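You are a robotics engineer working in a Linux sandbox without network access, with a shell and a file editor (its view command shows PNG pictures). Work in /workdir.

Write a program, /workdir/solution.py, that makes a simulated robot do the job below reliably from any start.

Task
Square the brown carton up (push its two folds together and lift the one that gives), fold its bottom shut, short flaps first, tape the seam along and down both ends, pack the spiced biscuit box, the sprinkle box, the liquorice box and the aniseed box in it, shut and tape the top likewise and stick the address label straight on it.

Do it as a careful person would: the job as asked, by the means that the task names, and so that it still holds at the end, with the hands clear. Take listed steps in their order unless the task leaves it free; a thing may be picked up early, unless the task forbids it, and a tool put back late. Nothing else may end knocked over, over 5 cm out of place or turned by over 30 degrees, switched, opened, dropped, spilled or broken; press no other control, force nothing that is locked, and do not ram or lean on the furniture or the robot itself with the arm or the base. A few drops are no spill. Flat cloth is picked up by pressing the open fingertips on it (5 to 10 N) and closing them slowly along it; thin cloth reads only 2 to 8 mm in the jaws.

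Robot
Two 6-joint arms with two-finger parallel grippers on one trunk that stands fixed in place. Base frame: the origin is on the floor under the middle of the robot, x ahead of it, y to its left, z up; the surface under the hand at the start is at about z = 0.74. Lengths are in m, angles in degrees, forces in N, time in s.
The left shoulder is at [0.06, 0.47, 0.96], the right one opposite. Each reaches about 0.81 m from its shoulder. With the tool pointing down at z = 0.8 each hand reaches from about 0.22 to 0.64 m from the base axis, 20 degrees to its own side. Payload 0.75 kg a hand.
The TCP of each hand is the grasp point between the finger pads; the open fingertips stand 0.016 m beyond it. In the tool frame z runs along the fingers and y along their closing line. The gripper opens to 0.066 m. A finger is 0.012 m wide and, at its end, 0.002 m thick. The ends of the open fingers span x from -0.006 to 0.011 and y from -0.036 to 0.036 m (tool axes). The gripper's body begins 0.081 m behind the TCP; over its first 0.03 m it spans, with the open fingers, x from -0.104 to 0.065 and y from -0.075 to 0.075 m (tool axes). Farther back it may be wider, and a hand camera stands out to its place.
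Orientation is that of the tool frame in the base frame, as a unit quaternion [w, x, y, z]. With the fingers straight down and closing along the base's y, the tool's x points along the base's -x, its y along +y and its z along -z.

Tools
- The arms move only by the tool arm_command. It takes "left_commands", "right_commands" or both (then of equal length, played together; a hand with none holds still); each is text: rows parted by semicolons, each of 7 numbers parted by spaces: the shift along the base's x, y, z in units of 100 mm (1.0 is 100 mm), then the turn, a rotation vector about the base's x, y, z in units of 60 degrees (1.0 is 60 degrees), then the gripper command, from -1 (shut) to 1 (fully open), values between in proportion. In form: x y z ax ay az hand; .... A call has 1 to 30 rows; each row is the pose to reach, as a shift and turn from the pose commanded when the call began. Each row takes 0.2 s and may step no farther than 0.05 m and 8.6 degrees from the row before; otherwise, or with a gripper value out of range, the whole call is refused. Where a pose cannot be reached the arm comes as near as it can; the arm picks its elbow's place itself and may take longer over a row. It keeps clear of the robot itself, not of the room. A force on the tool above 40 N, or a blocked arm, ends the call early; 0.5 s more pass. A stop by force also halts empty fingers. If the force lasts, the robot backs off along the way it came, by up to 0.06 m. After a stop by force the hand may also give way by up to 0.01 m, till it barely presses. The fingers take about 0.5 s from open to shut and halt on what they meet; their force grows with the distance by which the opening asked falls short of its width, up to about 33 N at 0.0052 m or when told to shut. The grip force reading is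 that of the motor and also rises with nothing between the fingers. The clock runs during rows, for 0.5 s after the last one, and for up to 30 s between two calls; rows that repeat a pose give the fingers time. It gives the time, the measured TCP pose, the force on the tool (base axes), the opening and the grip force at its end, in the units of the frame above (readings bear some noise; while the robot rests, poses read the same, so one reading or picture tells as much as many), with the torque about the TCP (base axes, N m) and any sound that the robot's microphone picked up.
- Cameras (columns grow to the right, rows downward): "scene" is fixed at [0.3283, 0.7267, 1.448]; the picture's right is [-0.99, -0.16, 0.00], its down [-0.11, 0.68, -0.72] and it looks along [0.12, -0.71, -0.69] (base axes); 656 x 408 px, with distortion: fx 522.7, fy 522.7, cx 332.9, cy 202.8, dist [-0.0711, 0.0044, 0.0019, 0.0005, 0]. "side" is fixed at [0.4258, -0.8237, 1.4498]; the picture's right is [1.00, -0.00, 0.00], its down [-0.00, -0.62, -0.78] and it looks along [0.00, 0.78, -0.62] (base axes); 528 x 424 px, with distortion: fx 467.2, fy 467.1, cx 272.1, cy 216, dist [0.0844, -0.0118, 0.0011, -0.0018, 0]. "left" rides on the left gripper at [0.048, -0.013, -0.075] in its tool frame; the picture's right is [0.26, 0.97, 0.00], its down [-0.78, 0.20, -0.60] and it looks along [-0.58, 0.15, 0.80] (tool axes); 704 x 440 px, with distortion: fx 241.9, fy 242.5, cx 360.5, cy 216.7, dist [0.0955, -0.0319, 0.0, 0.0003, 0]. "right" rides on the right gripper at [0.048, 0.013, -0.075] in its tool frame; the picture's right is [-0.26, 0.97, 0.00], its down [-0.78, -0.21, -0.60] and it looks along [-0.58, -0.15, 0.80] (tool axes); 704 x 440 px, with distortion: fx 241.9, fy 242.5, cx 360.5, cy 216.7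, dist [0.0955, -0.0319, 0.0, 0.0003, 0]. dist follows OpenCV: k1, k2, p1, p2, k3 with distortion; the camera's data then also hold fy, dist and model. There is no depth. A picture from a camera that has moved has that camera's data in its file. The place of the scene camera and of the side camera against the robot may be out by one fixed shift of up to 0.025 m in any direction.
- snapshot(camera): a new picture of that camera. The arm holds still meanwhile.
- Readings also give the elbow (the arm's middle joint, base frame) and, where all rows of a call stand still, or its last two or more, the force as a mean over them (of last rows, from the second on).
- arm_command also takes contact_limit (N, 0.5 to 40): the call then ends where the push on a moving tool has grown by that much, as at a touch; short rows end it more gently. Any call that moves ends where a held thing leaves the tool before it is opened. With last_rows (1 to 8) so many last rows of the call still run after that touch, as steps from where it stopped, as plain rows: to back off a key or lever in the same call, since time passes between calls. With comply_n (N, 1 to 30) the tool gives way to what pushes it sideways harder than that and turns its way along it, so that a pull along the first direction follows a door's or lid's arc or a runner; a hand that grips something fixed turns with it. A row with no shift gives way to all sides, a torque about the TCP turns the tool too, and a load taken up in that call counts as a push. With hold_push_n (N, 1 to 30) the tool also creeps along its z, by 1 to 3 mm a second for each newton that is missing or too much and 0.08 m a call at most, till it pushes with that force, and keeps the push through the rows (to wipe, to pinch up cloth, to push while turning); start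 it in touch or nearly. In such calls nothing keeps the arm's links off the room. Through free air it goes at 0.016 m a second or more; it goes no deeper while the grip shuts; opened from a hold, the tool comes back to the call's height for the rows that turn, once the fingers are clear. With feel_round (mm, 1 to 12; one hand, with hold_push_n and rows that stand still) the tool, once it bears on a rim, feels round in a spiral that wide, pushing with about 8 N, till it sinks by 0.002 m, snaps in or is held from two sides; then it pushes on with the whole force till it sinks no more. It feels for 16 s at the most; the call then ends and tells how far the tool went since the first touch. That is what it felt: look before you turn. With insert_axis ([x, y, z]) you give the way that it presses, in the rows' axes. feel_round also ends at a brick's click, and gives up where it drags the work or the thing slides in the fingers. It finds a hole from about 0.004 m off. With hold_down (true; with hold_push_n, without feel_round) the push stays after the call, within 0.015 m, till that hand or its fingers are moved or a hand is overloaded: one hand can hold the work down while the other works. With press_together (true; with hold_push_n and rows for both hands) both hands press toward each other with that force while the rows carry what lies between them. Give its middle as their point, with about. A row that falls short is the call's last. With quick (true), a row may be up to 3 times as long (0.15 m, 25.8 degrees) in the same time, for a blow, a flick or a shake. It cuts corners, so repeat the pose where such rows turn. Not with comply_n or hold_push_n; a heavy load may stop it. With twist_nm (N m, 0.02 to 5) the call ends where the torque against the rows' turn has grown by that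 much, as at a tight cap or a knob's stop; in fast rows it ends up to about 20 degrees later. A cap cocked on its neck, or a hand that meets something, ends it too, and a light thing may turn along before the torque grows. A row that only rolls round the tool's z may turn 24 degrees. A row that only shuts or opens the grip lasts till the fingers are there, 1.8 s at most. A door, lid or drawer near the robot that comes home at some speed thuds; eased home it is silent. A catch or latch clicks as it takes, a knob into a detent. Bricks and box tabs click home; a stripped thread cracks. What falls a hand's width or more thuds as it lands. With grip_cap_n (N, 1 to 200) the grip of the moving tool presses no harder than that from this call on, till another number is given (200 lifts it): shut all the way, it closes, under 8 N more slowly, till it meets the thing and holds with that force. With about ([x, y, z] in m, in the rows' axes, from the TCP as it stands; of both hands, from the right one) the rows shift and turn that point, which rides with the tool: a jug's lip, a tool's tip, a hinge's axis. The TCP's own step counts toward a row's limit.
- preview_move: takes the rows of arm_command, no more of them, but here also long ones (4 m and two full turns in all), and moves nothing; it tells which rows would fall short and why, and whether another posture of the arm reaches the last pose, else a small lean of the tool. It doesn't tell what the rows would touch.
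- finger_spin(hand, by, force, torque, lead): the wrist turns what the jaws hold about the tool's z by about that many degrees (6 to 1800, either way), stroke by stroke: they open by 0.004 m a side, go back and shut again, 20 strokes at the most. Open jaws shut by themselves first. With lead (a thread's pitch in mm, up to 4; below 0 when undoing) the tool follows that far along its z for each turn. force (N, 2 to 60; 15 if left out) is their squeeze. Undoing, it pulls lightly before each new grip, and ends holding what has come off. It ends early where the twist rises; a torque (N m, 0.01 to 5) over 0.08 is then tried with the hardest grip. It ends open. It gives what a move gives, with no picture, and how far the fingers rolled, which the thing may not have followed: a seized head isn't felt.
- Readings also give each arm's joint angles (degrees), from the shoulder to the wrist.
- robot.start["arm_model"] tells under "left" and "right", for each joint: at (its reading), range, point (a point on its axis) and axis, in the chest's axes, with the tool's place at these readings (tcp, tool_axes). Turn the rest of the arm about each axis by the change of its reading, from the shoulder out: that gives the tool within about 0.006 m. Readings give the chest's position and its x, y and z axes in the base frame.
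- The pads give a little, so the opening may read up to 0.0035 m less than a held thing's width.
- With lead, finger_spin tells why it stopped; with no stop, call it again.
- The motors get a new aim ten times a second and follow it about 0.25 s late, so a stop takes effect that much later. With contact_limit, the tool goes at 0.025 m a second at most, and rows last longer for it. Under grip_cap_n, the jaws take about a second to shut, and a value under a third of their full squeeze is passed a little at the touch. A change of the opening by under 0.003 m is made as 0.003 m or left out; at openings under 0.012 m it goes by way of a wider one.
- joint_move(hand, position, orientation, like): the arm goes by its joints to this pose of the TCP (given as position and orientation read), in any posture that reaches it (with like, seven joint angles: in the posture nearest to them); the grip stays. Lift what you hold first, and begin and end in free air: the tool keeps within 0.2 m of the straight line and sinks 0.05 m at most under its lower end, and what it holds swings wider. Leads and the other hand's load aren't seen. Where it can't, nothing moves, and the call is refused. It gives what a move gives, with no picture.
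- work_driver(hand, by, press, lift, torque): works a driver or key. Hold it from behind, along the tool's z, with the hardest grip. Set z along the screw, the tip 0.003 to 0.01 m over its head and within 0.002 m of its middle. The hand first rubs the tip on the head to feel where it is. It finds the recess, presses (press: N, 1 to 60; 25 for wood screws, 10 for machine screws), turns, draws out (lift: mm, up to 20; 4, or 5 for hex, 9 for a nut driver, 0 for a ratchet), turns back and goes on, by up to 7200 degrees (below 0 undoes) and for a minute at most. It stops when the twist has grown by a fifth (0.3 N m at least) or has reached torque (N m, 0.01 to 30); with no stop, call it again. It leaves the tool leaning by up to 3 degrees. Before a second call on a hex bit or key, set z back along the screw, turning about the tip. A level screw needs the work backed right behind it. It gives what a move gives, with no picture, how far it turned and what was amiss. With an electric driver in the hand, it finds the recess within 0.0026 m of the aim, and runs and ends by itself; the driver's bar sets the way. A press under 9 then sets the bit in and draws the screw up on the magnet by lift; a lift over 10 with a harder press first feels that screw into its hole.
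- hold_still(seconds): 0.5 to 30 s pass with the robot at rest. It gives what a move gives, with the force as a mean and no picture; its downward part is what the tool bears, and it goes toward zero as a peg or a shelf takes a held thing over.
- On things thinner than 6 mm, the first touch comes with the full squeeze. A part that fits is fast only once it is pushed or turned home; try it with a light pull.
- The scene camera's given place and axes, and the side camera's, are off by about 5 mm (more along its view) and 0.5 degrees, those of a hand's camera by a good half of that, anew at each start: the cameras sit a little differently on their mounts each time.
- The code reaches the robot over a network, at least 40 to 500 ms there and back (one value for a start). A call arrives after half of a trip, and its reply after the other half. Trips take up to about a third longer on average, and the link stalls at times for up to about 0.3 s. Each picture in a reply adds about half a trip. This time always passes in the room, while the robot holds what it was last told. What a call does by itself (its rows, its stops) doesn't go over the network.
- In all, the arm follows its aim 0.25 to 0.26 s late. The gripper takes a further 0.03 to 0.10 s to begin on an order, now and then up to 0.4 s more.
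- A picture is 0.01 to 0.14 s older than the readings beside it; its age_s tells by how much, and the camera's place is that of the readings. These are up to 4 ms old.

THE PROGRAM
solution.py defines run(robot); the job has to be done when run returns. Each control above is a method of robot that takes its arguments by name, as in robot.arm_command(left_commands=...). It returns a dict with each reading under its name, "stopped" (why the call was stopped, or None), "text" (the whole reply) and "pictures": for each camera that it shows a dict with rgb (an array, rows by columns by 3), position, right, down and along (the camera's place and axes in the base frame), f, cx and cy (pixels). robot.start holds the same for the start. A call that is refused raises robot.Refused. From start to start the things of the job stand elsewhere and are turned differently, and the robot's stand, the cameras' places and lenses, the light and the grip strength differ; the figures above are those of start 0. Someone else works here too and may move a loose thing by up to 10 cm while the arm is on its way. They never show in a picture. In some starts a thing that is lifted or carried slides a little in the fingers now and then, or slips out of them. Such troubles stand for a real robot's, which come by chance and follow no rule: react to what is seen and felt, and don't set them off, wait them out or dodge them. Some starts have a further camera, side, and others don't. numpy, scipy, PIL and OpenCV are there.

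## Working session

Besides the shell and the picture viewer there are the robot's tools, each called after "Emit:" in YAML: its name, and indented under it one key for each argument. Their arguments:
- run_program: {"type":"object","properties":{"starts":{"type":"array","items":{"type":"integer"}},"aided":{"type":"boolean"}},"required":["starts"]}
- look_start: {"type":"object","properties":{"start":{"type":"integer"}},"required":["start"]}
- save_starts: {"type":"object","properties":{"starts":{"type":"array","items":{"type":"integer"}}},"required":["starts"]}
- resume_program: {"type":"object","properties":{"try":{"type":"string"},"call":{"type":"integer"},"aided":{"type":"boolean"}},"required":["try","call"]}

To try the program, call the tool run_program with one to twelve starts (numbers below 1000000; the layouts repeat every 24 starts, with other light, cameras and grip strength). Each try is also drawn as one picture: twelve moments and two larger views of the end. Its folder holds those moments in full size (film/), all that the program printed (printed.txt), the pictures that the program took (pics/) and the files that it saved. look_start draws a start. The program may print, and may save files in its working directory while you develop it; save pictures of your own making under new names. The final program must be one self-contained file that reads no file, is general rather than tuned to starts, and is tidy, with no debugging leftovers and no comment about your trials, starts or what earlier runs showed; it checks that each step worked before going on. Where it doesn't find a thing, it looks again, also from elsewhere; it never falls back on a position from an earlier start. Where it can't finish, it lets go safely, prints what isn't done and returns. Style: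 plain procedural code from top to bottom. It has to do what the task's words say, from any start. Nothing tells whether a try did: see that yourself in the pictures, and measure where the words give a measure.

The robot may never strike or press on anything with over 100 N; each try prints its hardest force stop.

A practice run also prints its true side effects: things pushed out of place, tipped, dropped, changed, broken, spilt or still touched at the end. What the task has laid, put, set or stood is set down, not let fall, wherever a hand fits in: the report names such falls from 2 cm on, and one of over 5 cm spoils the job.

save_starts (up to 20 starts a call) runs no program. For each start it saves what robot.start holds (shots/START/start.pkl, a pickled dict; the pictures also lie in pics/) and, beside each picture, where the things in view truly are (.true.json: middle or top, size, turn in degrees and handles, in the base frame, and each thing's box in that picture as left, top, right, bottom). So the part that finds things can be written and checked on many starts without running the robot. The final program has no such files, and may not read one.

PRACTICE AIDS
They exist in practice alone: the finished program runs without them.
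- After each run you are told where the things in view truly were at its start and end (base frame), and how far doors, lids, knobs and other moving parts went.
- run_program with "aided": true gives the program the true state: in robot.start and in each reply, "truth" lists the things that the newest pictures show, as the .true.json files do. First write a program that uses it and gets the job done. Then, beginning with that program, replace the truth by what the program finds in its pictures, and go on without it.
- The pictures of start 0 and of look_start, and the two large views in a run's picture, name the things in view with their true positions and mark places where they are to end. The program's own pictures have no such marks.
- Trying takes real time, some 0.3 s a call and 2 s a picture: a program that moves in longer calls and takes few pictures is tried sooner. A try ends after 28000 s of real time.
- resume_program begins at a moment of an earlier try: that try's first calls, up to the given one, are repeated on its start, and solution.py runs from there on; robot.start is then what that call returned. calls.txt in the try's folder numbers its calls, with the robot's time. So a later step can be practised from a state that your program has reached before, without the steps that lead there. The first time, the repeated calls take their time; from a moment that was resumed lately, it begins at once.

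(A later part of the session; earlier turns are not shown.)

```bash
cd /workdir && wc -l src/*.py && cat src/kin.py src/cam.py src/mot.py
```

```text
   37 src/cam.py
   87 src/dbg.py
   39 src/e1.py
   31 src/e2.py
    9 src/e3.py
    8 src/e4.py
   81 src/flap.py
  126 src/kin.py
  242 src/mot.py
  206 src/see.py
   56 src/sq.py
   24 src/stand.py
   24 src/start.py
  112 src/tape.py
   42 src/turn.py
   46 src/x0.py
   28 src/xlib.py
 1198 total
import numpy as np
import cv2
from scipy.ndimage import gaussian_filter1d
from scipy.optimize import least_squares
from scipy.spatial.transform import Rotation as Rot

UP = np.array([0.0, 0.0, 1.0])
TABLE = 0.74
SHOULDER = {'left': np.array([0.06, 0.47, 0.96]), 'right': np.array([0.06, -0.47, 0.96])}
MIRROR = {'left': -1.0, 'right': 1.0}
JOINT_LO = np.array([-175.0, -104.0, 2.0, -175.0, -105.0, -175.0])
JOINT_HI = np.array([175.0, 70.0, 178.0, 175.0, 126.0, 175.0])


def unit(v):
    v = np.asarray(v, float)
    return v / np.linalg.norm(v)


def rot(axis, deg):
    return cv2.Rodrigues(unit(axis) * np.radians(deg))[0]


def rotvec(M):
    return np.degrees(Rot.from_matrix(M).as_rotvec())


def from_quat(q):
    return Rot.from_quat([q[1], q[2], q[3], q[0]]).as_matrix()


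def to_quat(M):
    return np.roll(Rot.from_matrix(M).as_quat(), 1)


def frame(z, x=None, y=None):
    z = unit(z)
    if x is None:
        x = np.cross(y, z)
    x = unit(np.asarray(x, float) - z * np.dot(x, z))
    return np.column_stack([x, np.cross(z, x), z])


def pose(p, M=None):
    T = np.eye(4)
    T[:3, 3] = p
    if M is not None:
        T[:3, :3] = M
    return T


def shifted(T, d):
    return pose(T[:3, 3] + np.asarray(d, float), T[:3, :3])


def inv(T):
    return pose(-T[:3, :3].T @ T[:3, 3], T[:3, :3].T)


def at(T, p):
    return np.asarray(p, float) @ T[:3, :3].T + T[:3, 3]


def between(A, B, s):
    turn = cv2.Rodrigues(np.radians(rotvec(B[:3, :3] @ A[:3, :3].T)) * s)[0]
    return pose(A[:3, 3] + s * (B[:3, 3] - A[:3, 3]), turn @ A[:3, :3])


def rx(a):
    c, s = np.cos(a), np.sin(a)
    return np.array([[1, 0, 0], [0, c, -s], [0, s, c]])


def ry(a):
    c, s = np.cos(a), np.sin(a)
    return np.array([[c, 0, s], [0, 1, 0], [-s, 0, c]])


def rz(a):
    c, s = np.cos(a), np.sin(a)
    return np.array([[c, -s, 0], [s, c, 0], [0, 0, 1]])


TOOL_IN_FLANGE = np.array([[0, 0, 1.0], [0, 1, 0], [-1, 0, 0]])
UPPER_ARM = np.array([0.05955, 0, 0.3])
FOREARM, HAND = 0.3, 0.2


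def fk(h, q, chain=False):
    m = MIRROR[h]
    a = np.radians(q)
    R2 = rz(m * a[0]) @ ry(a[1])
    elbow = SHOULDER[h] + R2 @ UPPER_ARM
    R3 = R2 @ ry(a[2] - np.pi / 2)
    wrist = elbow + R3[:, 0] * FOREARM
    R6 = R3 @ rx(m * a[3]) @ ry(a[4]) @ rx(m * a[5])
    T = pose(wrist + R6[:, 0] * HAND, R6 @ TOOL_IN_FLANGE)
    return (T, elbow, wrist) if chain else T


def ik(h, T):
    """Joint solutions (elbow up, facing forward), the usual wrist posture first."""
    m = MIRROR[h]
    w = T[:3, 3] - T[:3, 2] * HAND - SHOULDER[h]
    d, r, l1 = np.linalg.norm(w), np.hypot(w[0], w[1]), np.linalg.norm(UPPER_ARM)
    if not 0.1 < d < l1 + FOREARM - 0.002:
        return []
    yaw = np.arctan2(w[1], w[0])
    rise = np.arctan2(w[2], r) + np.arccos((l1 * l1 + d * d - FOREARM ** 2) / (2 * l1 * d))
    q2 = np.arctan2(UPPER_ARM[2], UPPER_ARM[0]) - rise
    pitch = -np.arctan2(w[2] - l1 * np.sin(rise), r - l1 * np.cos(rise))
    W = (rz(yaw) @ ry(pitch)).T @ T[:3, :3] @ TOOL_IN_FLANGE.T
    out = []
    for s in (1, -1):
        q5 = s * np.arccos(np.clip(W[0, 0], -1, 1))
        q4 = np.arctan2(s * W[1, 0], -s * W[2, 0])
        q6 = np.arctan2(s * W[0, 1], s * W[0, 2])
        q = np.degrees([m * yaw, q2, pitch - q2 + np.pi / 2, m * q4, q5, m * q6])
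        if np.all(q > JOINT_LO) and np.all(q < JOINT_HI):
            out.append(q)
    return out


def small_pose(x):
    """A pose from a shift in mm and a rotation vector in degrees."""
    return pose(np.asarray(x[:3]) / 1000, cv2.Rodrigues(np.radians(x[3:6]))[0])


def make_view(pic):
    """A picture with its lens and its place (camera to base)."""
    K = np.array([[pic['f'], 0, pic['cx']], [0, pic.get('fy', pic['f']), pic['cy']], [0, 0, 1.0]])
    u, _, vt = np.linalg.svd(np.column_stack([pic['right'], pic['down'], pic['along']]))
    dist = np.zeros(5) if pic.get('dist') is None else np.array(pic['dist'], float)
    return {'rgb': np.ascontiguousarray(pic['rgb']), 'K': K, 'dist': dist, 'T': pose(pic['position'], u @ vt)}


def project(view, P, T=None):
    """Pixels of base points; NaN for points behind or far beside the camera."""
    c = at(inv(view['T'] if T is None else T), P)
    z = np.where(c[..., 2] > 0.01, c[..., 2], np.nan)
    x, y = c[..., 0] / z, c[..., 1] / z
    r2 = x * x + y * y
    r2 = np.where(r2 < 3.0, r2, np.nan)
    k1, k2, p1, p2, k3 = view['dist']
    g = 1 + r2 * (k1 + r2 * (k2 + r2 * k3))
    K = view['K']
    return np.stack([K[0, 0] * (x * g + 2 * p1 * x * y + p2 * (r2 + 2 * x * x)) + K[0, 2],
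                     K[1, 1] * (y * g + p1 * (r2 + 2 * y * y) + 2 * p2 * x * y) + K[1, 2]], -1)


def rays(view, uv):
    n = cv2.undistortPoints(np.asarray(uv, float).reshape(-1, 1, 2), view['K'], view['dist']).reshape(-1, 2)
    return np.column_stack([n, np.ones(len(n))]) @ view['T'][:3, :3].T


def on_level(view, uv, z):
    d, o = rays(view, uv), view['T'][:3, 3]
    return o + d * ((z - o[2]) / d[:, 2])[:, None]


def sample(img, uv):
    m = np.nan_to_num(uv, nan=-9.0).astype(np.float32)
    return cv2.remap(img, m[..., 0], m[..., 1], cv2.INTER_LINEAR, borderValue=0)


HANDS = ('left', 'right')
OPEN, SHUT = 0.066, 0.0
STICKING = np.array([0.24, 0.42, 0.38, 0.15, 0.11, 0.28])
SAG = np.array([0.0, 2.2, 1.5, 2.5, 1.65, 0.0])
S = {}


def call(name, **args):
    """One call to the robot; its readings are kept."""
    reply = getattr(S['robot'], name)(**args)
    if 'left_position' in reply:
        S['read'] = reply
    return reply


def read_pose(h):
    return pose(S['read'][h + '_position'], from_quat(S['read'][h + '_orientation']))


def read_joints(h):
    return np.delete(np.array(S['read'][h + '_joint angles']), 2)


def correction(h, q, offset):
    """From where the motors say a hand is to where it is. An offset holds six joint angles and the base's shift."""
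    return shifted(fk(h, q + offset[:6]), offset[6:] / 1000) @ inv(fk(h, q))


def tool(h):
    return correction(h, read_joints(h), S['offset'][h]) @ read_pose(h)


def force(h):
    return np.array(S['read'][h + '_ft_force'])


def opening(h):
    return S['read'][h + '_grip_width']


def levers(h, q):
    """How far the TCP rises per radian of each joint."""
    z = fk(h, q)[2, 3]
    return np.array([fk(h, q + d)[2, 3] - z for d in np.eye(6) * 0.1]) / np.radians(0.1)


def postures(h, T):
    return ik(h, shifted(T, -S['offset'][h][6:] / 1000))


def reached(h, q):
    return shifted(fk(h, q), S['offset'][h][6:] / 1000)


def nearest_joints(h, T, near):
    return min(postures(h, T), key=lambda q: np.abs(q - near).sum(), default=None)


def aim_here(h):
    S['aim'][h], S['q'][h] = tool(h), read_joints(h) + S['offset'][h][:6]


def begin(robot):
    S.clear()
    S.update(robot=robot, read=robot.start, aim={}, sent={}, grip={}, q={}, lead={}, offset={}, mount={})
    for h in HANDS:
        q = read_joints(h)
        S['offset'][h], S['grip'][h], S['lead'][h] = np.zeros(9), OPEN, np.zeros(6)
        S['sent'][h] = fk(h, q + SAG * levers(h, q))
        aim_here(h)
    S['mount'] = {camera: np.zeros(6) for camera in robot.start['pictures']}


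def with_allowance(h, T):
    """The pose to command so that the soft, sticky joints come to rest at T."""
    q = nearest_joints(h, T, S['q'][h])
    if q is None:
        return inv(correction(h, S['q'][h] - S['offset'][h][:6], S['offset'][h])) @ T
    S['lead'][h] = np.clip(S['lead'][h] + 2 * (q - S['q'][h]), -STICKING, STICKING)
    S['q'][h] = q
    return fk(h, q - S['offset'][h][:6] + S['lead'][h] + SAG * levers(h, q))


def play(rows, **options):
    """Sends rows of (pose, opening) per hand. False if the motion was cut short."""
    count = len(next(iter(rows.values())))
    for first in range(0, count, 30):
        texts, sent = {}, {}
        for h, own in rows.items():
            A = B = S['sent'][h]
            lines = []
            for T, w in own[first:first + 30]:
                T = with_allowance(h, T)
                size = max(np.linalg.norm((T - B)[:3, 3]) / 0.0495, np.linalg.norm(rotvec(T[:3, :3] @ B[:3, :3].T)) / 8.5)
                B = between(B, T, 1 / max(size, 1.0))
                row = (*(10 * (B - A)[:3, 3]), *(rotvec(B[:3, :3] @ A[:3, :3].T) / 60), np.clip(w / 0.033 - 1, -1, 1))
                lines.append(' '.join('%.4f' % v for v in row))
            texts[h + '_commands'], sent[h] = ';'.join(lines), B
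        reply = call('arm_command', **texts, **options)
        cut = bool(reply['stopped']) or 'out of reach' in reply['text']
        for h, own in rows.items():
            S['aim'][h], S['grip'][h] = own[first:first + 30][-1]
            S['sent'][h] = sent[h]
            q = nearest_joints(h, S['aim'][h], read_joints(h))
            S['q'][h] = S['q'][h] if q is None else q
            if cut:
                S['sent'][h] = read_pose(h)
                aim_here(h)
        if cut:
            return False
    return True


def go(*stations, step=0.04, turn=7.5, rest=0, may_stop=False, **options):
    """Moves through stations: dicts of hand -> pose and hand_grip -> opening. False if it was stopped and may be."""
    used = [h for h in HANDS if any(h in s or h + '_grip' in s for s in stations)]
    now = {h: (S['aim'][h], S['grip'][h]) for h in used}
    rows = {h: [] for h in used}
    for s in stations:
        goal = {h: (s.get(h, now[h][0]), s.get(h + '_grip', now[h][1])) for h in used}
        n = s.get('rows', 1)
        for h in used:
            A, B = now[h][0], goal[h][0]
            n = max(n, np.linalg.norm(B[:3, 3] - A[:3, 3]) / s.get('step', step),
                    np.linalg.norm(rotvec(B[:3, :3] @ A[:3, :3].T)) / s.get('turn', turn))
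        n = int(np.ceil(n - 1e-6))
        for h in used:
            rows[h] += [(between(now[h][0], goal[h][0], k / n), goal[h][1]) for k in range(1, n + 1)]
        now = goal
    for h in used:
        rows[h] += [now[h]] * rest
    done = play(rows, **options)
    if not done and not may_stop:
        raise RuntimeError('a move was cut short: %s' % (S['read']['stopped'] or 'out of reach'))
    return done


def leeway(h, q, poses):
    """The least room to the joints' ends and to a straight wrist while an arm follows poses from the angles q."""
    least, A = 30.0, reached(h, q)
    for B in poses:
        for s in (0.25, 0.5, 0.75, 1):
            q, before = nearest_joints(h, between(A, B, s), q), q
            if q is None or np.abs(q - before).max() > 60:
                return -1.0
            least = min(least, (q - JOINT_LO).min(), (JOINT_HI - q).min(), abs(q[4]))
        A = B
    return least


def posture(h, T, ahead=()):
    """The best joint angles for a pose from which further poses are to follow, or None."""
    return max(postures(h, T), key=lambda q: min(leeway(h, q, [T, *ahead]), 12) - abs(q[3]) / 100, default=None)


def within_reach(h, T):
    """The pose, drawn toward the shoulder as far as is needed."""
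    wrist = T[:3, 3] - T[:3, 2] * HAND - SHOULDER[h]
    spare = np.sqrt(max(0.582 ** 2 - wrist[2] ** 2, 0.01)) / np.linalg.norm(wrist[:2])
    return shifted(T, min(spare - 1, 0) * wrist * [1, 1, 0])


def raised(h, T, height):
    return within_reach(h, shifted(T, max(height - T[2, 3], 0) * UP)) if T[2, 3] < height else T


def travel(goals, height, ahead=None, **last):
    """Lifts hands to a height, swings them there along their joints and lowers them to their goals."""
    up = {h: raised(h, S['aim'][h], height) for h in goals}
    over = {h: raised(h, T, height) for h, T in goals.items()}
    ends = {}
    for h in goals:
        ends[h] = nearest_joints(h, up[h], S['q'][h]), posture(h, over[h], [goals[h], *(ahead or {}).get(h, ())])
        if ends[h][0] is None or ends[h][1] is None:
            raise RuntimeError('a place is out of reach of the %s arm' % h)
    n = 1
    for h, (a, b) in ends.items():
        way = [fk(h, a + (b - a) * s) for s in np.linspace(0, 1, 9)]
        n = max(n, np.abs(b - a).max() / 12)
        for A, B in zip(way, way[1:]):
            n = max(n, 8 * np.linalg.norm((B - A)[:3, 3]) / 0.04, 8 * np.linalg.norm(rotvec(B[:3, :3] @ A[:3, :3].T)) / 7.5)
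    way = [{h: raised(h, reached(h, a + (b - a) * s), height) for h, (a, b) in ends.items()}
           for s in np.linspace(0, 1, int(np.ceil(n)) + 1)[1:]]
    go(up, *[dict(station, step=0.05, turn=8.5) for station in way], dict(goals, step=0.025, **last), rest=1)


def backed(T, distance):
    return shifted(T, -distance * T[:3, 2])


def grasp(h, T, gap=0.05):
    """Goes on to a pose with open fingers and shuts them there."""
    go({h + '_grip': gap, 'rows': 2}, {h: T}, step=0.015, rest=1)
    settle({h: T})
    go({h + '_grip': SHUT, 'rows': 4})
    return opening(h)


def release(h, distance=0.05, gap=0.04):
    go({h + '_grip': gap, 'rows': 3}, {h: backed(S['aim'][h], distance)}, step=0.02)


def settle(goals, tolerance=0.0015, tries=2):
    """Makes up for the sag and friction of the joints, in free air."""
    for _ in range(tries):
        if max(np.linalg.norm((T - tool(h))[:3, 3]) for h, T in goals.items()) < tolerance:
            return
        for h in goals:
            shift, turn = (tool(h) - S['aim'][h])[:3, 3], tool(h)[:3, :3] @ S['aim'][h][:3, :3].T
            if np.linalg.norm(shift) > 0.008 or np.linalg.norm(rotvec(turn)) > 2.5:
                S['sent'][h] = pose(S['sent'][h][:3, 3] + shift, turn @ S['sent'][h][:3, :3])
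                aim_here(h)
        go(steer(goals, gain=0.9, limit=0.05), rest=1)


def camera_pose(view, offset, mount):
    T = view['read'] @ small_pose(mount)
    return T if offset is None else correction(view['camera'], view['q'], offset) @ T


def look(camera):
    view = make_view(call('snapshot', camera=camera)['pictures'][camera])
    view.update(camera=camera, read=view['T'])
    if camera in HANDS:
        view.update(q=read_joints(camera), opening=opening(camera), tool=read_pose(camera))
    view['T'] = camera_pose(view, S['offset'].get(camera), S['mount'][camera])
    return view


def steer(goals, free=None, gain=0.7, limit=0.004):
    """One step that moves each hand's aim by what it is off its goal; a free direction is left as it is."""
    station = {}
    for h, T in goals.items():
        miss = T[:3, 3] - tool(h)[:3, 3]
        if free is not None:
            miss -= free * (miss @ free)
        turn = np.clip(rotvec(T[:3, :3] @ tool(h)[:3, :3].T) * gain, -700 * limit, 700 * limit)
        A = S['aim'][h]
        station[h] = pose(A[:3, 3] + np.clip(gain * miss, -limit, limit), cv2.Rodrigues(np.radians(turn))[0] @ A[:3, :3])
    return station
```

```bash
cd /workdir && cat src/tape.py src/e3.py src/dbg.py src/turn.py build.py
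```

```text
ROLLER, ROLLER_RADIUS = np.array([0.143, -0.049, 0.0]), 0.012
ON_HANDLE = pose([-0.04, -0.016, -0.006], frame([0.616, 0, -0.788], x=[1, 0, 0]))
PAST_END, LEG, STEEP, LOW = END + ROLLER_RADIUS, 0.075, 100, 25


def gun_at(E, across, along, height, angle):
    """The right hand, with the gun's roller at this place over the top of the carton E and its handle raised by an angle."""
    a = np.radians(angle)
    M = frame([-1, 0, 0], x=[0, -np.cos(a), -np.sin(a)])
    return E @ pose([across, along, TOP + height] - M @ ROLLER, M) @ S['held']


def roller(E, T):
    return at(inv(E) @ T @ inv(S['held']), ROLLER) - TOP * UP


def roll(E, along, height, angle, step=0.006):
    """Shifts the roller's aim and steers it on to the seam. Gives where it has got to and the torque on the hand."""
    aim = roller(E, S['aim']['right']) + [-0.6 * roller(E, tool('right'))[0], along, height]
    go({'right': gun_at(E, *aim, angle)}, step=step, turn=4, rest=1)
    st(aim)
    return (*roller(E, tool('right'))[1:], np.array(S['read']['right_ft_torque']) @ E[:3, 0])


def bear_on(E, way, angle, torque):
    """Moves the roller's aim in steps until the torque on the hand has passed a value."""
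    for _ in range(10):
        along, height, now = roll(E, *way, angle)
        if now / torque > 1:
            return along, height
    raise RuntimeError('the tape gun does not bear on the carton')


def on_both_flaps(E, height):
    M = leaning('left', 40)
    return E @ pose([0, 0.05, TOP + height] - M @ [0.008, 0, 0.016], M)


def on_top(E, height):
    """The left hand's shut fingertips on the far half of the carton's top, out of the gun's way."""
    M = rz(np.radians(-65)) @ leaning('left', 50)
    return E @ pose([0.06, 0.02, TOP + height] - M @ [0.008, 0, 0.016], M)


def press_down(T, newtons):
    """Sinks the left hand toward a pose under the surface until it pushes with a force."""
    for _ in range(10):
        if force('left')[2] > newtons and tool('left')[2, 3] < T[2, 3] + 0.014:
            return
        go(steer({'left': T}, limit=0.006), rest=1)


def hold_flaps(E):
    settle({'left': on_both_flaps(E, 0.07)})
    go({'left': on_both_flaps(E, 0.025)}, step=0.012, rest=1)
    go({'left_grip': 0.04, 'rows': 2})
    press_down(on_both_flaps(E, -0.01), 15)


def lay_tape(E):
    """Rolls the tape up the right end, along the seam and down the left end, and cuts it."""
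    start = np.array([-PAST_END - 0.012, -LEG])
    go({'right': gun_at(E, 0, *start, STEEP)}, step=0.012, rest=1)
    for _ in range(2):
        y, z, free = roll(E, *(start - roller(E, tool('right'))[1:]), STEEP)
    roll(E, 0.02, 0, STEEP)
    y, z = bear_on(E, (0.005, 0), STEEP, free - 0.62)
    y, z, torque = roll(E, 0, -0.006 - z, STEEP)
    for _ in range(8):
        if torque < free - 0.2 or z < 0.012:
            y, z, torque = roll(E, -0.001, 0.007, STEEP)
    roll(E, 0.008, 0, STEEP)
    roll(E, 0, -0.008, STEEP)
    y, top = bear_on(E, (0.002, -0.004), STEEP, free + 0.33)
    y, z, _ = roll(E, -0.04 - y, 0, STEEP)
    aside = shifted(on_top(E, 0.05), E[:3, :3] @ [0.03, 0.03, 0])
    go({'left': tool('left')}, {'left': on_both_flaps(E, 0.05)}, {'left': aside, 'left_grip': SHUT}, step=0.015)
    y, z, _ = roll(E, 0.02 - y, 0, STEEP)
    y, z, _ = roll(E, 0.08 - y, 0, STEEP)
    roll(E, 0, 0.004, 60)
    roll(E, 0, 0.004, LOW)
    y, top = bear_on(E, (0.002, -0.004), LOW, free - 0.35)
    go({'left': on_top(E, 0.02)}, {'left': on_top(E, 0), 'step': 0.008}, rest=1)
    press_down(on_top(E, -0.01), 20)
    y, z, _ = roll(E, END - 0.015 - y, 0, LOW)
    for _ in range(12):
        if z > top - 0.005:
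            y, z, _ = roll(E, 0.005, 0, LOW)
    roll(E, -0.012, -0.002, LOW)
    y, z = bear_on(E, (-0.005, 0), LOW, free + 0.65)
    y, z, _ = roll(E, 0, (-LEG - z) / 2, LOW)
    roll(E, 0, -LEG - z, LOW)
    roll(E, 0.006, 0, 45)
    roll(E, 0.008, 0, 60)
    roll(E, 0.03, 0, 60)
    go({'left': tool('left')}, {'left': aside}, step=0.015)


def fetch_gun(G):
    H = G @ ON_HANDLE
    travel({'right': shifted(H, 0.06 * UP)}, 0.95, right_grip=0.05)
    grasp('right', H)
    go({'right': shifted(H, 0.08 * UP)}, step=0.01, rest=2)


def return_gun(G):
    H = G @ ON_HANDLE
    travel({'right': shifted(H, 0.07 * UP)}, 1.17)
    go({'right': H}, step=0.008, rest=2)
    go({'right_grip': 0.05, 'rows': 3}, {'right': shifted(H, 0.06 * UP)}, step=0.02)
def run(robot):
    dbegin(robot)
    S['held']=inv(gunpose())@tool('right')
    go({'left':tool('left')},{'left':on_both_flaps(trueE(TABLE+0.1365),0.07)},step=0.015)
    E=trueE(TABLE+0.1365);hold_flaps(E);dprint('held');S['E']=trueE(TABLE+0.1365);print(mm(at(inv(E),S['E'][:3,3])))
    lay_tape(S['E'])
    travel({'left':shifted(REST['left'],[0.1,0.05,0])},1.03)
    return_gun(level_pose(0.459,-0.393,-10,0.769));travel(REST,1.05);mark('taped')
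    ends(trueE(TABLE+0.1365))


# ---- development only ----
import pickle, os, sys
np.set_printoptions(precision=4, suppress=True, linewidth=200)
TR = {}
_call = call
NCALL = [0]
def call(name, **args):
    if S['read'].get('heard') and not S['read'].get('shown'): print('  heard',NCALL[0],S['read']['heard']);S['read']['shown']=1
    r = _call(name, **args)
    NCALL[0] += 1
    if name in ('arm_command','joint_move'):
        if r['stopped']: print('  STOP', NCALL[0], r['stopped'])
        for l in r['text'].split('\n'):
            if not any(l.startswith(k) for k in ('stop','heard','time','left_','right_','chest','left joints','right joints')): print('  TEXT', NCALL[0], l[:200])
    for t in r.get('truth', []) or []:
        TR[t['name']] = dict(t, t=NCALL[0])
    return r
def dbegin(robot):
    begin(robot)
    for t in robot.start.get('truth', []) or []:
        TR[t['name']] = dict(t, t=0)
    if RESUME is not None:
        st = pickle.loads(RESUME)
        S.update(st['S']); NCALL[0] = st['n']
        for k, v in st['TR'].items(): TR.setdefault(k, v)
def mark(name):
    pickle.dump({'S': {k: v for k, v in S.items() if k not in ('robot', 'read')}, 'n': NCALL[0], 'TR': TR}, open('mark_%s.pkl' % name, 'wb'))
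    print('MARK', name, NCALL[0], 't=%.0f' % S['read']['time'])
def ang(n):
    t = TR.get('brown carton ' + n)
    return '?' if t is None else ('%.1f' % t['now'] if t['now'] < 9 else '%.0f' % t['now']) + ('' if t['t'] == NCALL[0] else '~')
def cs():
    c = TR['brown carton']
    return 'C%s y%.0f t%.0f%s wall L%s R%s | bot L%s R%s F%s B%s | top L%s R%s F%s B%s' % (c['centre'], c['yaw'], c['tilt'], '' if c['t'] == NCALL[0] else '~', ang('left wall'), ang('right wall'), *[ang(s + ' ' + e + ' flap') for e in ('bottom', 'top') for s in ('left', 'right', 'front', 'back')])
def hs(h):
    T = tool(h); A = S['aim'][h]
    return '%s p%s e%s r%s F%s w%.1f' % (h[0], np.round(T[:3, 3], 3), np.round((T - A)[:3, 3] * 1000).astype(int), np.round(rotvec(T[:3, :3] @ A[:3, :3].T), 1), np.round(force(h)).astype(int), opening(h) * 1000)
def wait(s): return call('hold_still', seconds=s)

LOG=[]
_play=play
def play(rows,**o):
    ok=_play(rows,**o)
    if ok:
        for h in rows: LOG.append((h,S['q'][h]-S['offset'][h][:6],S['lead'][h].copy(),read_joints(h),force(h),S['read']['time'],S['sent'][h].copy(),np.array(S['read'][h+'_ft_torque']),read_pose(h)))
    return ok
def dump(): pickle.dump(LOG,open('log.pkl','wb'))
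HIST=[]
def show(n,quiet=0):
    C=S['C'];c=TR['brown carton']
    s=' '.join([str(n),*['%s %s F%s'%(h[0],(at(inv(C),at(tool(h),CORNER[h]))*1000).round().astype(int),force(h).round().astype(int)) for h in HANDS],'w',ang('left wall'),str(c['tilt']),str(c['centre']),str(c['yaw'])])
    HIST.append(s)
    if not quiet: print(s)
    else: open('hist.txt','w').write('\n'.join(HIST))
def body():
    """true pose of the tube's middle from the walls' and flaps' centres"""
    g=lambda n:np.array(TR['brown carton '+n]['centre']) if 'brown carton '+n in TR else None
    return g
def trueE(z=None):
    c=TR['brown carton'];w=TR['brown carton left wall']['now']
    F=level_pose(*c['centre'][:2],c['yaw']+90,c['centre'][2] if z is None else z)
    return F@pose([0.0868,0,0])
def fl(): return 'C%s y%.0f t%.0f w%s L%s R%s F%s B%s'%(TR['brown carton']['centre'],TR['brown carton']['yaw'],TR['brown carton']['tilt'],ang('left wall'),*[ang(s+' '+S.get('end','bottom')+' flap') for s in ('left','right','front','back')])
def ff(): return 'F%s%s'%(force('left').round().astype(int),force('right').round().astype(int))
def gunpose():
    g=TR['blue tape gun'];c=np.array(g['centre']);T=tool('right')@inv(ON_HANDLE)
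    d=unit(c-np.array(g['handles'][0]));Z=unit(T[:3,2]-d*(d@T[:3,2]))
    X=rot(Z,-np.degrees(np.arctan2(0.0175,0.0935)))@d
    return pose(c,frame(Z,x=X))
def gs():
    if TR['blue tape gun']['t']!=NCALL[0]: return 'gun~'
    D=inv(tool('right')@inv(ON_HANDLE))@gunpose()
    return 'gun d%s r%s tilt%s w%.1f'%((D[:3,3]*1000).round().astype(int),rotvec(D[:3,:3]).round(1),TR['blue tape gun']['tilt'],opening('right')*1000)
def dprint(n): print(n,fl(),ff())
def mm(v): return ' '.join('%.0f'%x for x in np.array(v)*1000)
def st(aim):
    E=trueE(S['E'][2,3]);G=gunpose();S['read']['shown']=1
    print(mm(aim),'|',mm(roller(S['E'],tool('right'))),'|',mm(at(inv(E),at(G,ROLLER))-[0,0,TOP]),'|',mm(at(inv(S['E']),E[:3,3])[:2]),'|F%.0f'%force('right')[2],'M%.2f'%(np.array(S['read']['right_ft_torque'])@E[:3,0]),S['read'].get('heard') or '')
def lying():
    g=TR['blue tape gun'];c=np.array(g['centre']);d=c-np.array(g['handles'][0])
    return level_pose(c[0],c[1],np.degrees(np.arctan2(d[1],d[0])-np.arctan2(0.0175,0.0935)),0.769)
def ends(E):
    for h in HANDS:
        T=sighting(h,at(E,OUT[h]*0.25+[-0.04*MIRROR[h],0,0.14]),at(E,OUT[h]*0.12+[0,0,0.01]))
        travel({h:T},1.05,**{h+'_grip':OPEN});look(h)


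END = LONG / 2 + CARD


def pinching(F, tilt, gap):
    """Both hands with open fingertips at the end walls of a carton, on the y axis of F."""
    goals, t = {}, np.radians(tilt)
    for h in HANDS:
        M = frame(-OUT[h] * np.cos(t) - UP * np.sin(t), x=-UP)
        goals[h] = F @ pose(OUT[h] * (END + gap) - M @ [np.interp(tilt, [-5, 5], [0.008, -0.003]), 0, 0.016], M)
    return goals


def carry(way, high):
    """Pinches the carton between the hands and takes it along a way of (pinch frame, tilt)."""
    (first, tilt), (last, last_tilt) = way[0], way[-1]
    stations = [pinching(F, t, -0.018) for F, t in way]
    travel(pinching(first, tilt, 0.035), high, {h: [s[h] for s in stations] for h in HANDS}, left_grip=OPEN, right_grip=OPEN)
    settle(pinching(first, tilt, 0.035), 0.003)
    go(pinching(first, tilt, 0.01), dict(stations[0], step=0.007), rest=1)
    dprint('pinched')
    go(*stations[1:], step=0.015, turn=6, rest=2)
    dprint('carried')
    go(dict(pinching(last, last_tilt, 0.008), step=0.007), pinching(last, last_tilt, 0.04))


def shove(E, goal):
    """Slides the carton from E to a goal."""
    lift = pose([0, 0, max(TABLE + 0.08 - E[2, 3], -0.01)])
    carry([(E @ lift, 50), (goal @ lift, 50)], E[2, 3] + 0.15)


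def turn_over(E, goal):
    """Lifts the carton that stands on its top flaps at E, rolls it over and sets it down on its bottom at a goal."""
    start, end = E @ pose([0, 0, -0.018]), goal @ pose([0, 0, 0.018])
    way = [(start @ pose([0, 0, 0], ry(np.pi)), -30)]
    for s in np.linspace(0, 1, 13):
        F = between(start, end, s) @ pose([0, 0, 0], ry(np.pi * (1 - s)))
        F[2, 3] = TABLE + np.interp(s, [0, 0.15, 0.45, 0.8, 1], [0.15, 0.18, 0.18, 0.14, 0.11])
        way.append((F, np.interp(s, [0, 0.3, 0.7, 1], [-20, 0, 0, 20])))
    carry(way + [(shifted(end, -0.003 * UP), 25)], E[2, 3] + 0.12)
import sys,glob,os
# usage: build.py part1 part2 ... [@run:mark]
parts=[a for a in sys.argv[1:] if not a.startswith('@')]
res=[a[1:] for a in sys.argv[1:] if a.startswith('@')]
s=''.join(open('/workdir/src/%s.py'%p).read() for p in parts)
if 'dbg' in parts:
    b=None
    if res:
        r,m=res[0].split(':')
        d=glob.glob('/workdir/runs/%03d_*'%int(r))[0]
        b=open(glob.glob(d+'/**/mark_%s.pkl'%m,recursive=True)[0],'rb').read()
        import pickle; print('resume',os.path.basename(d),pickle.loads(b)['n'])
    s+='\nRESUME = %r\n'%b
open('/workdir/solution.py','w').write(s)
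compile(s,'solution.py','exec')
```

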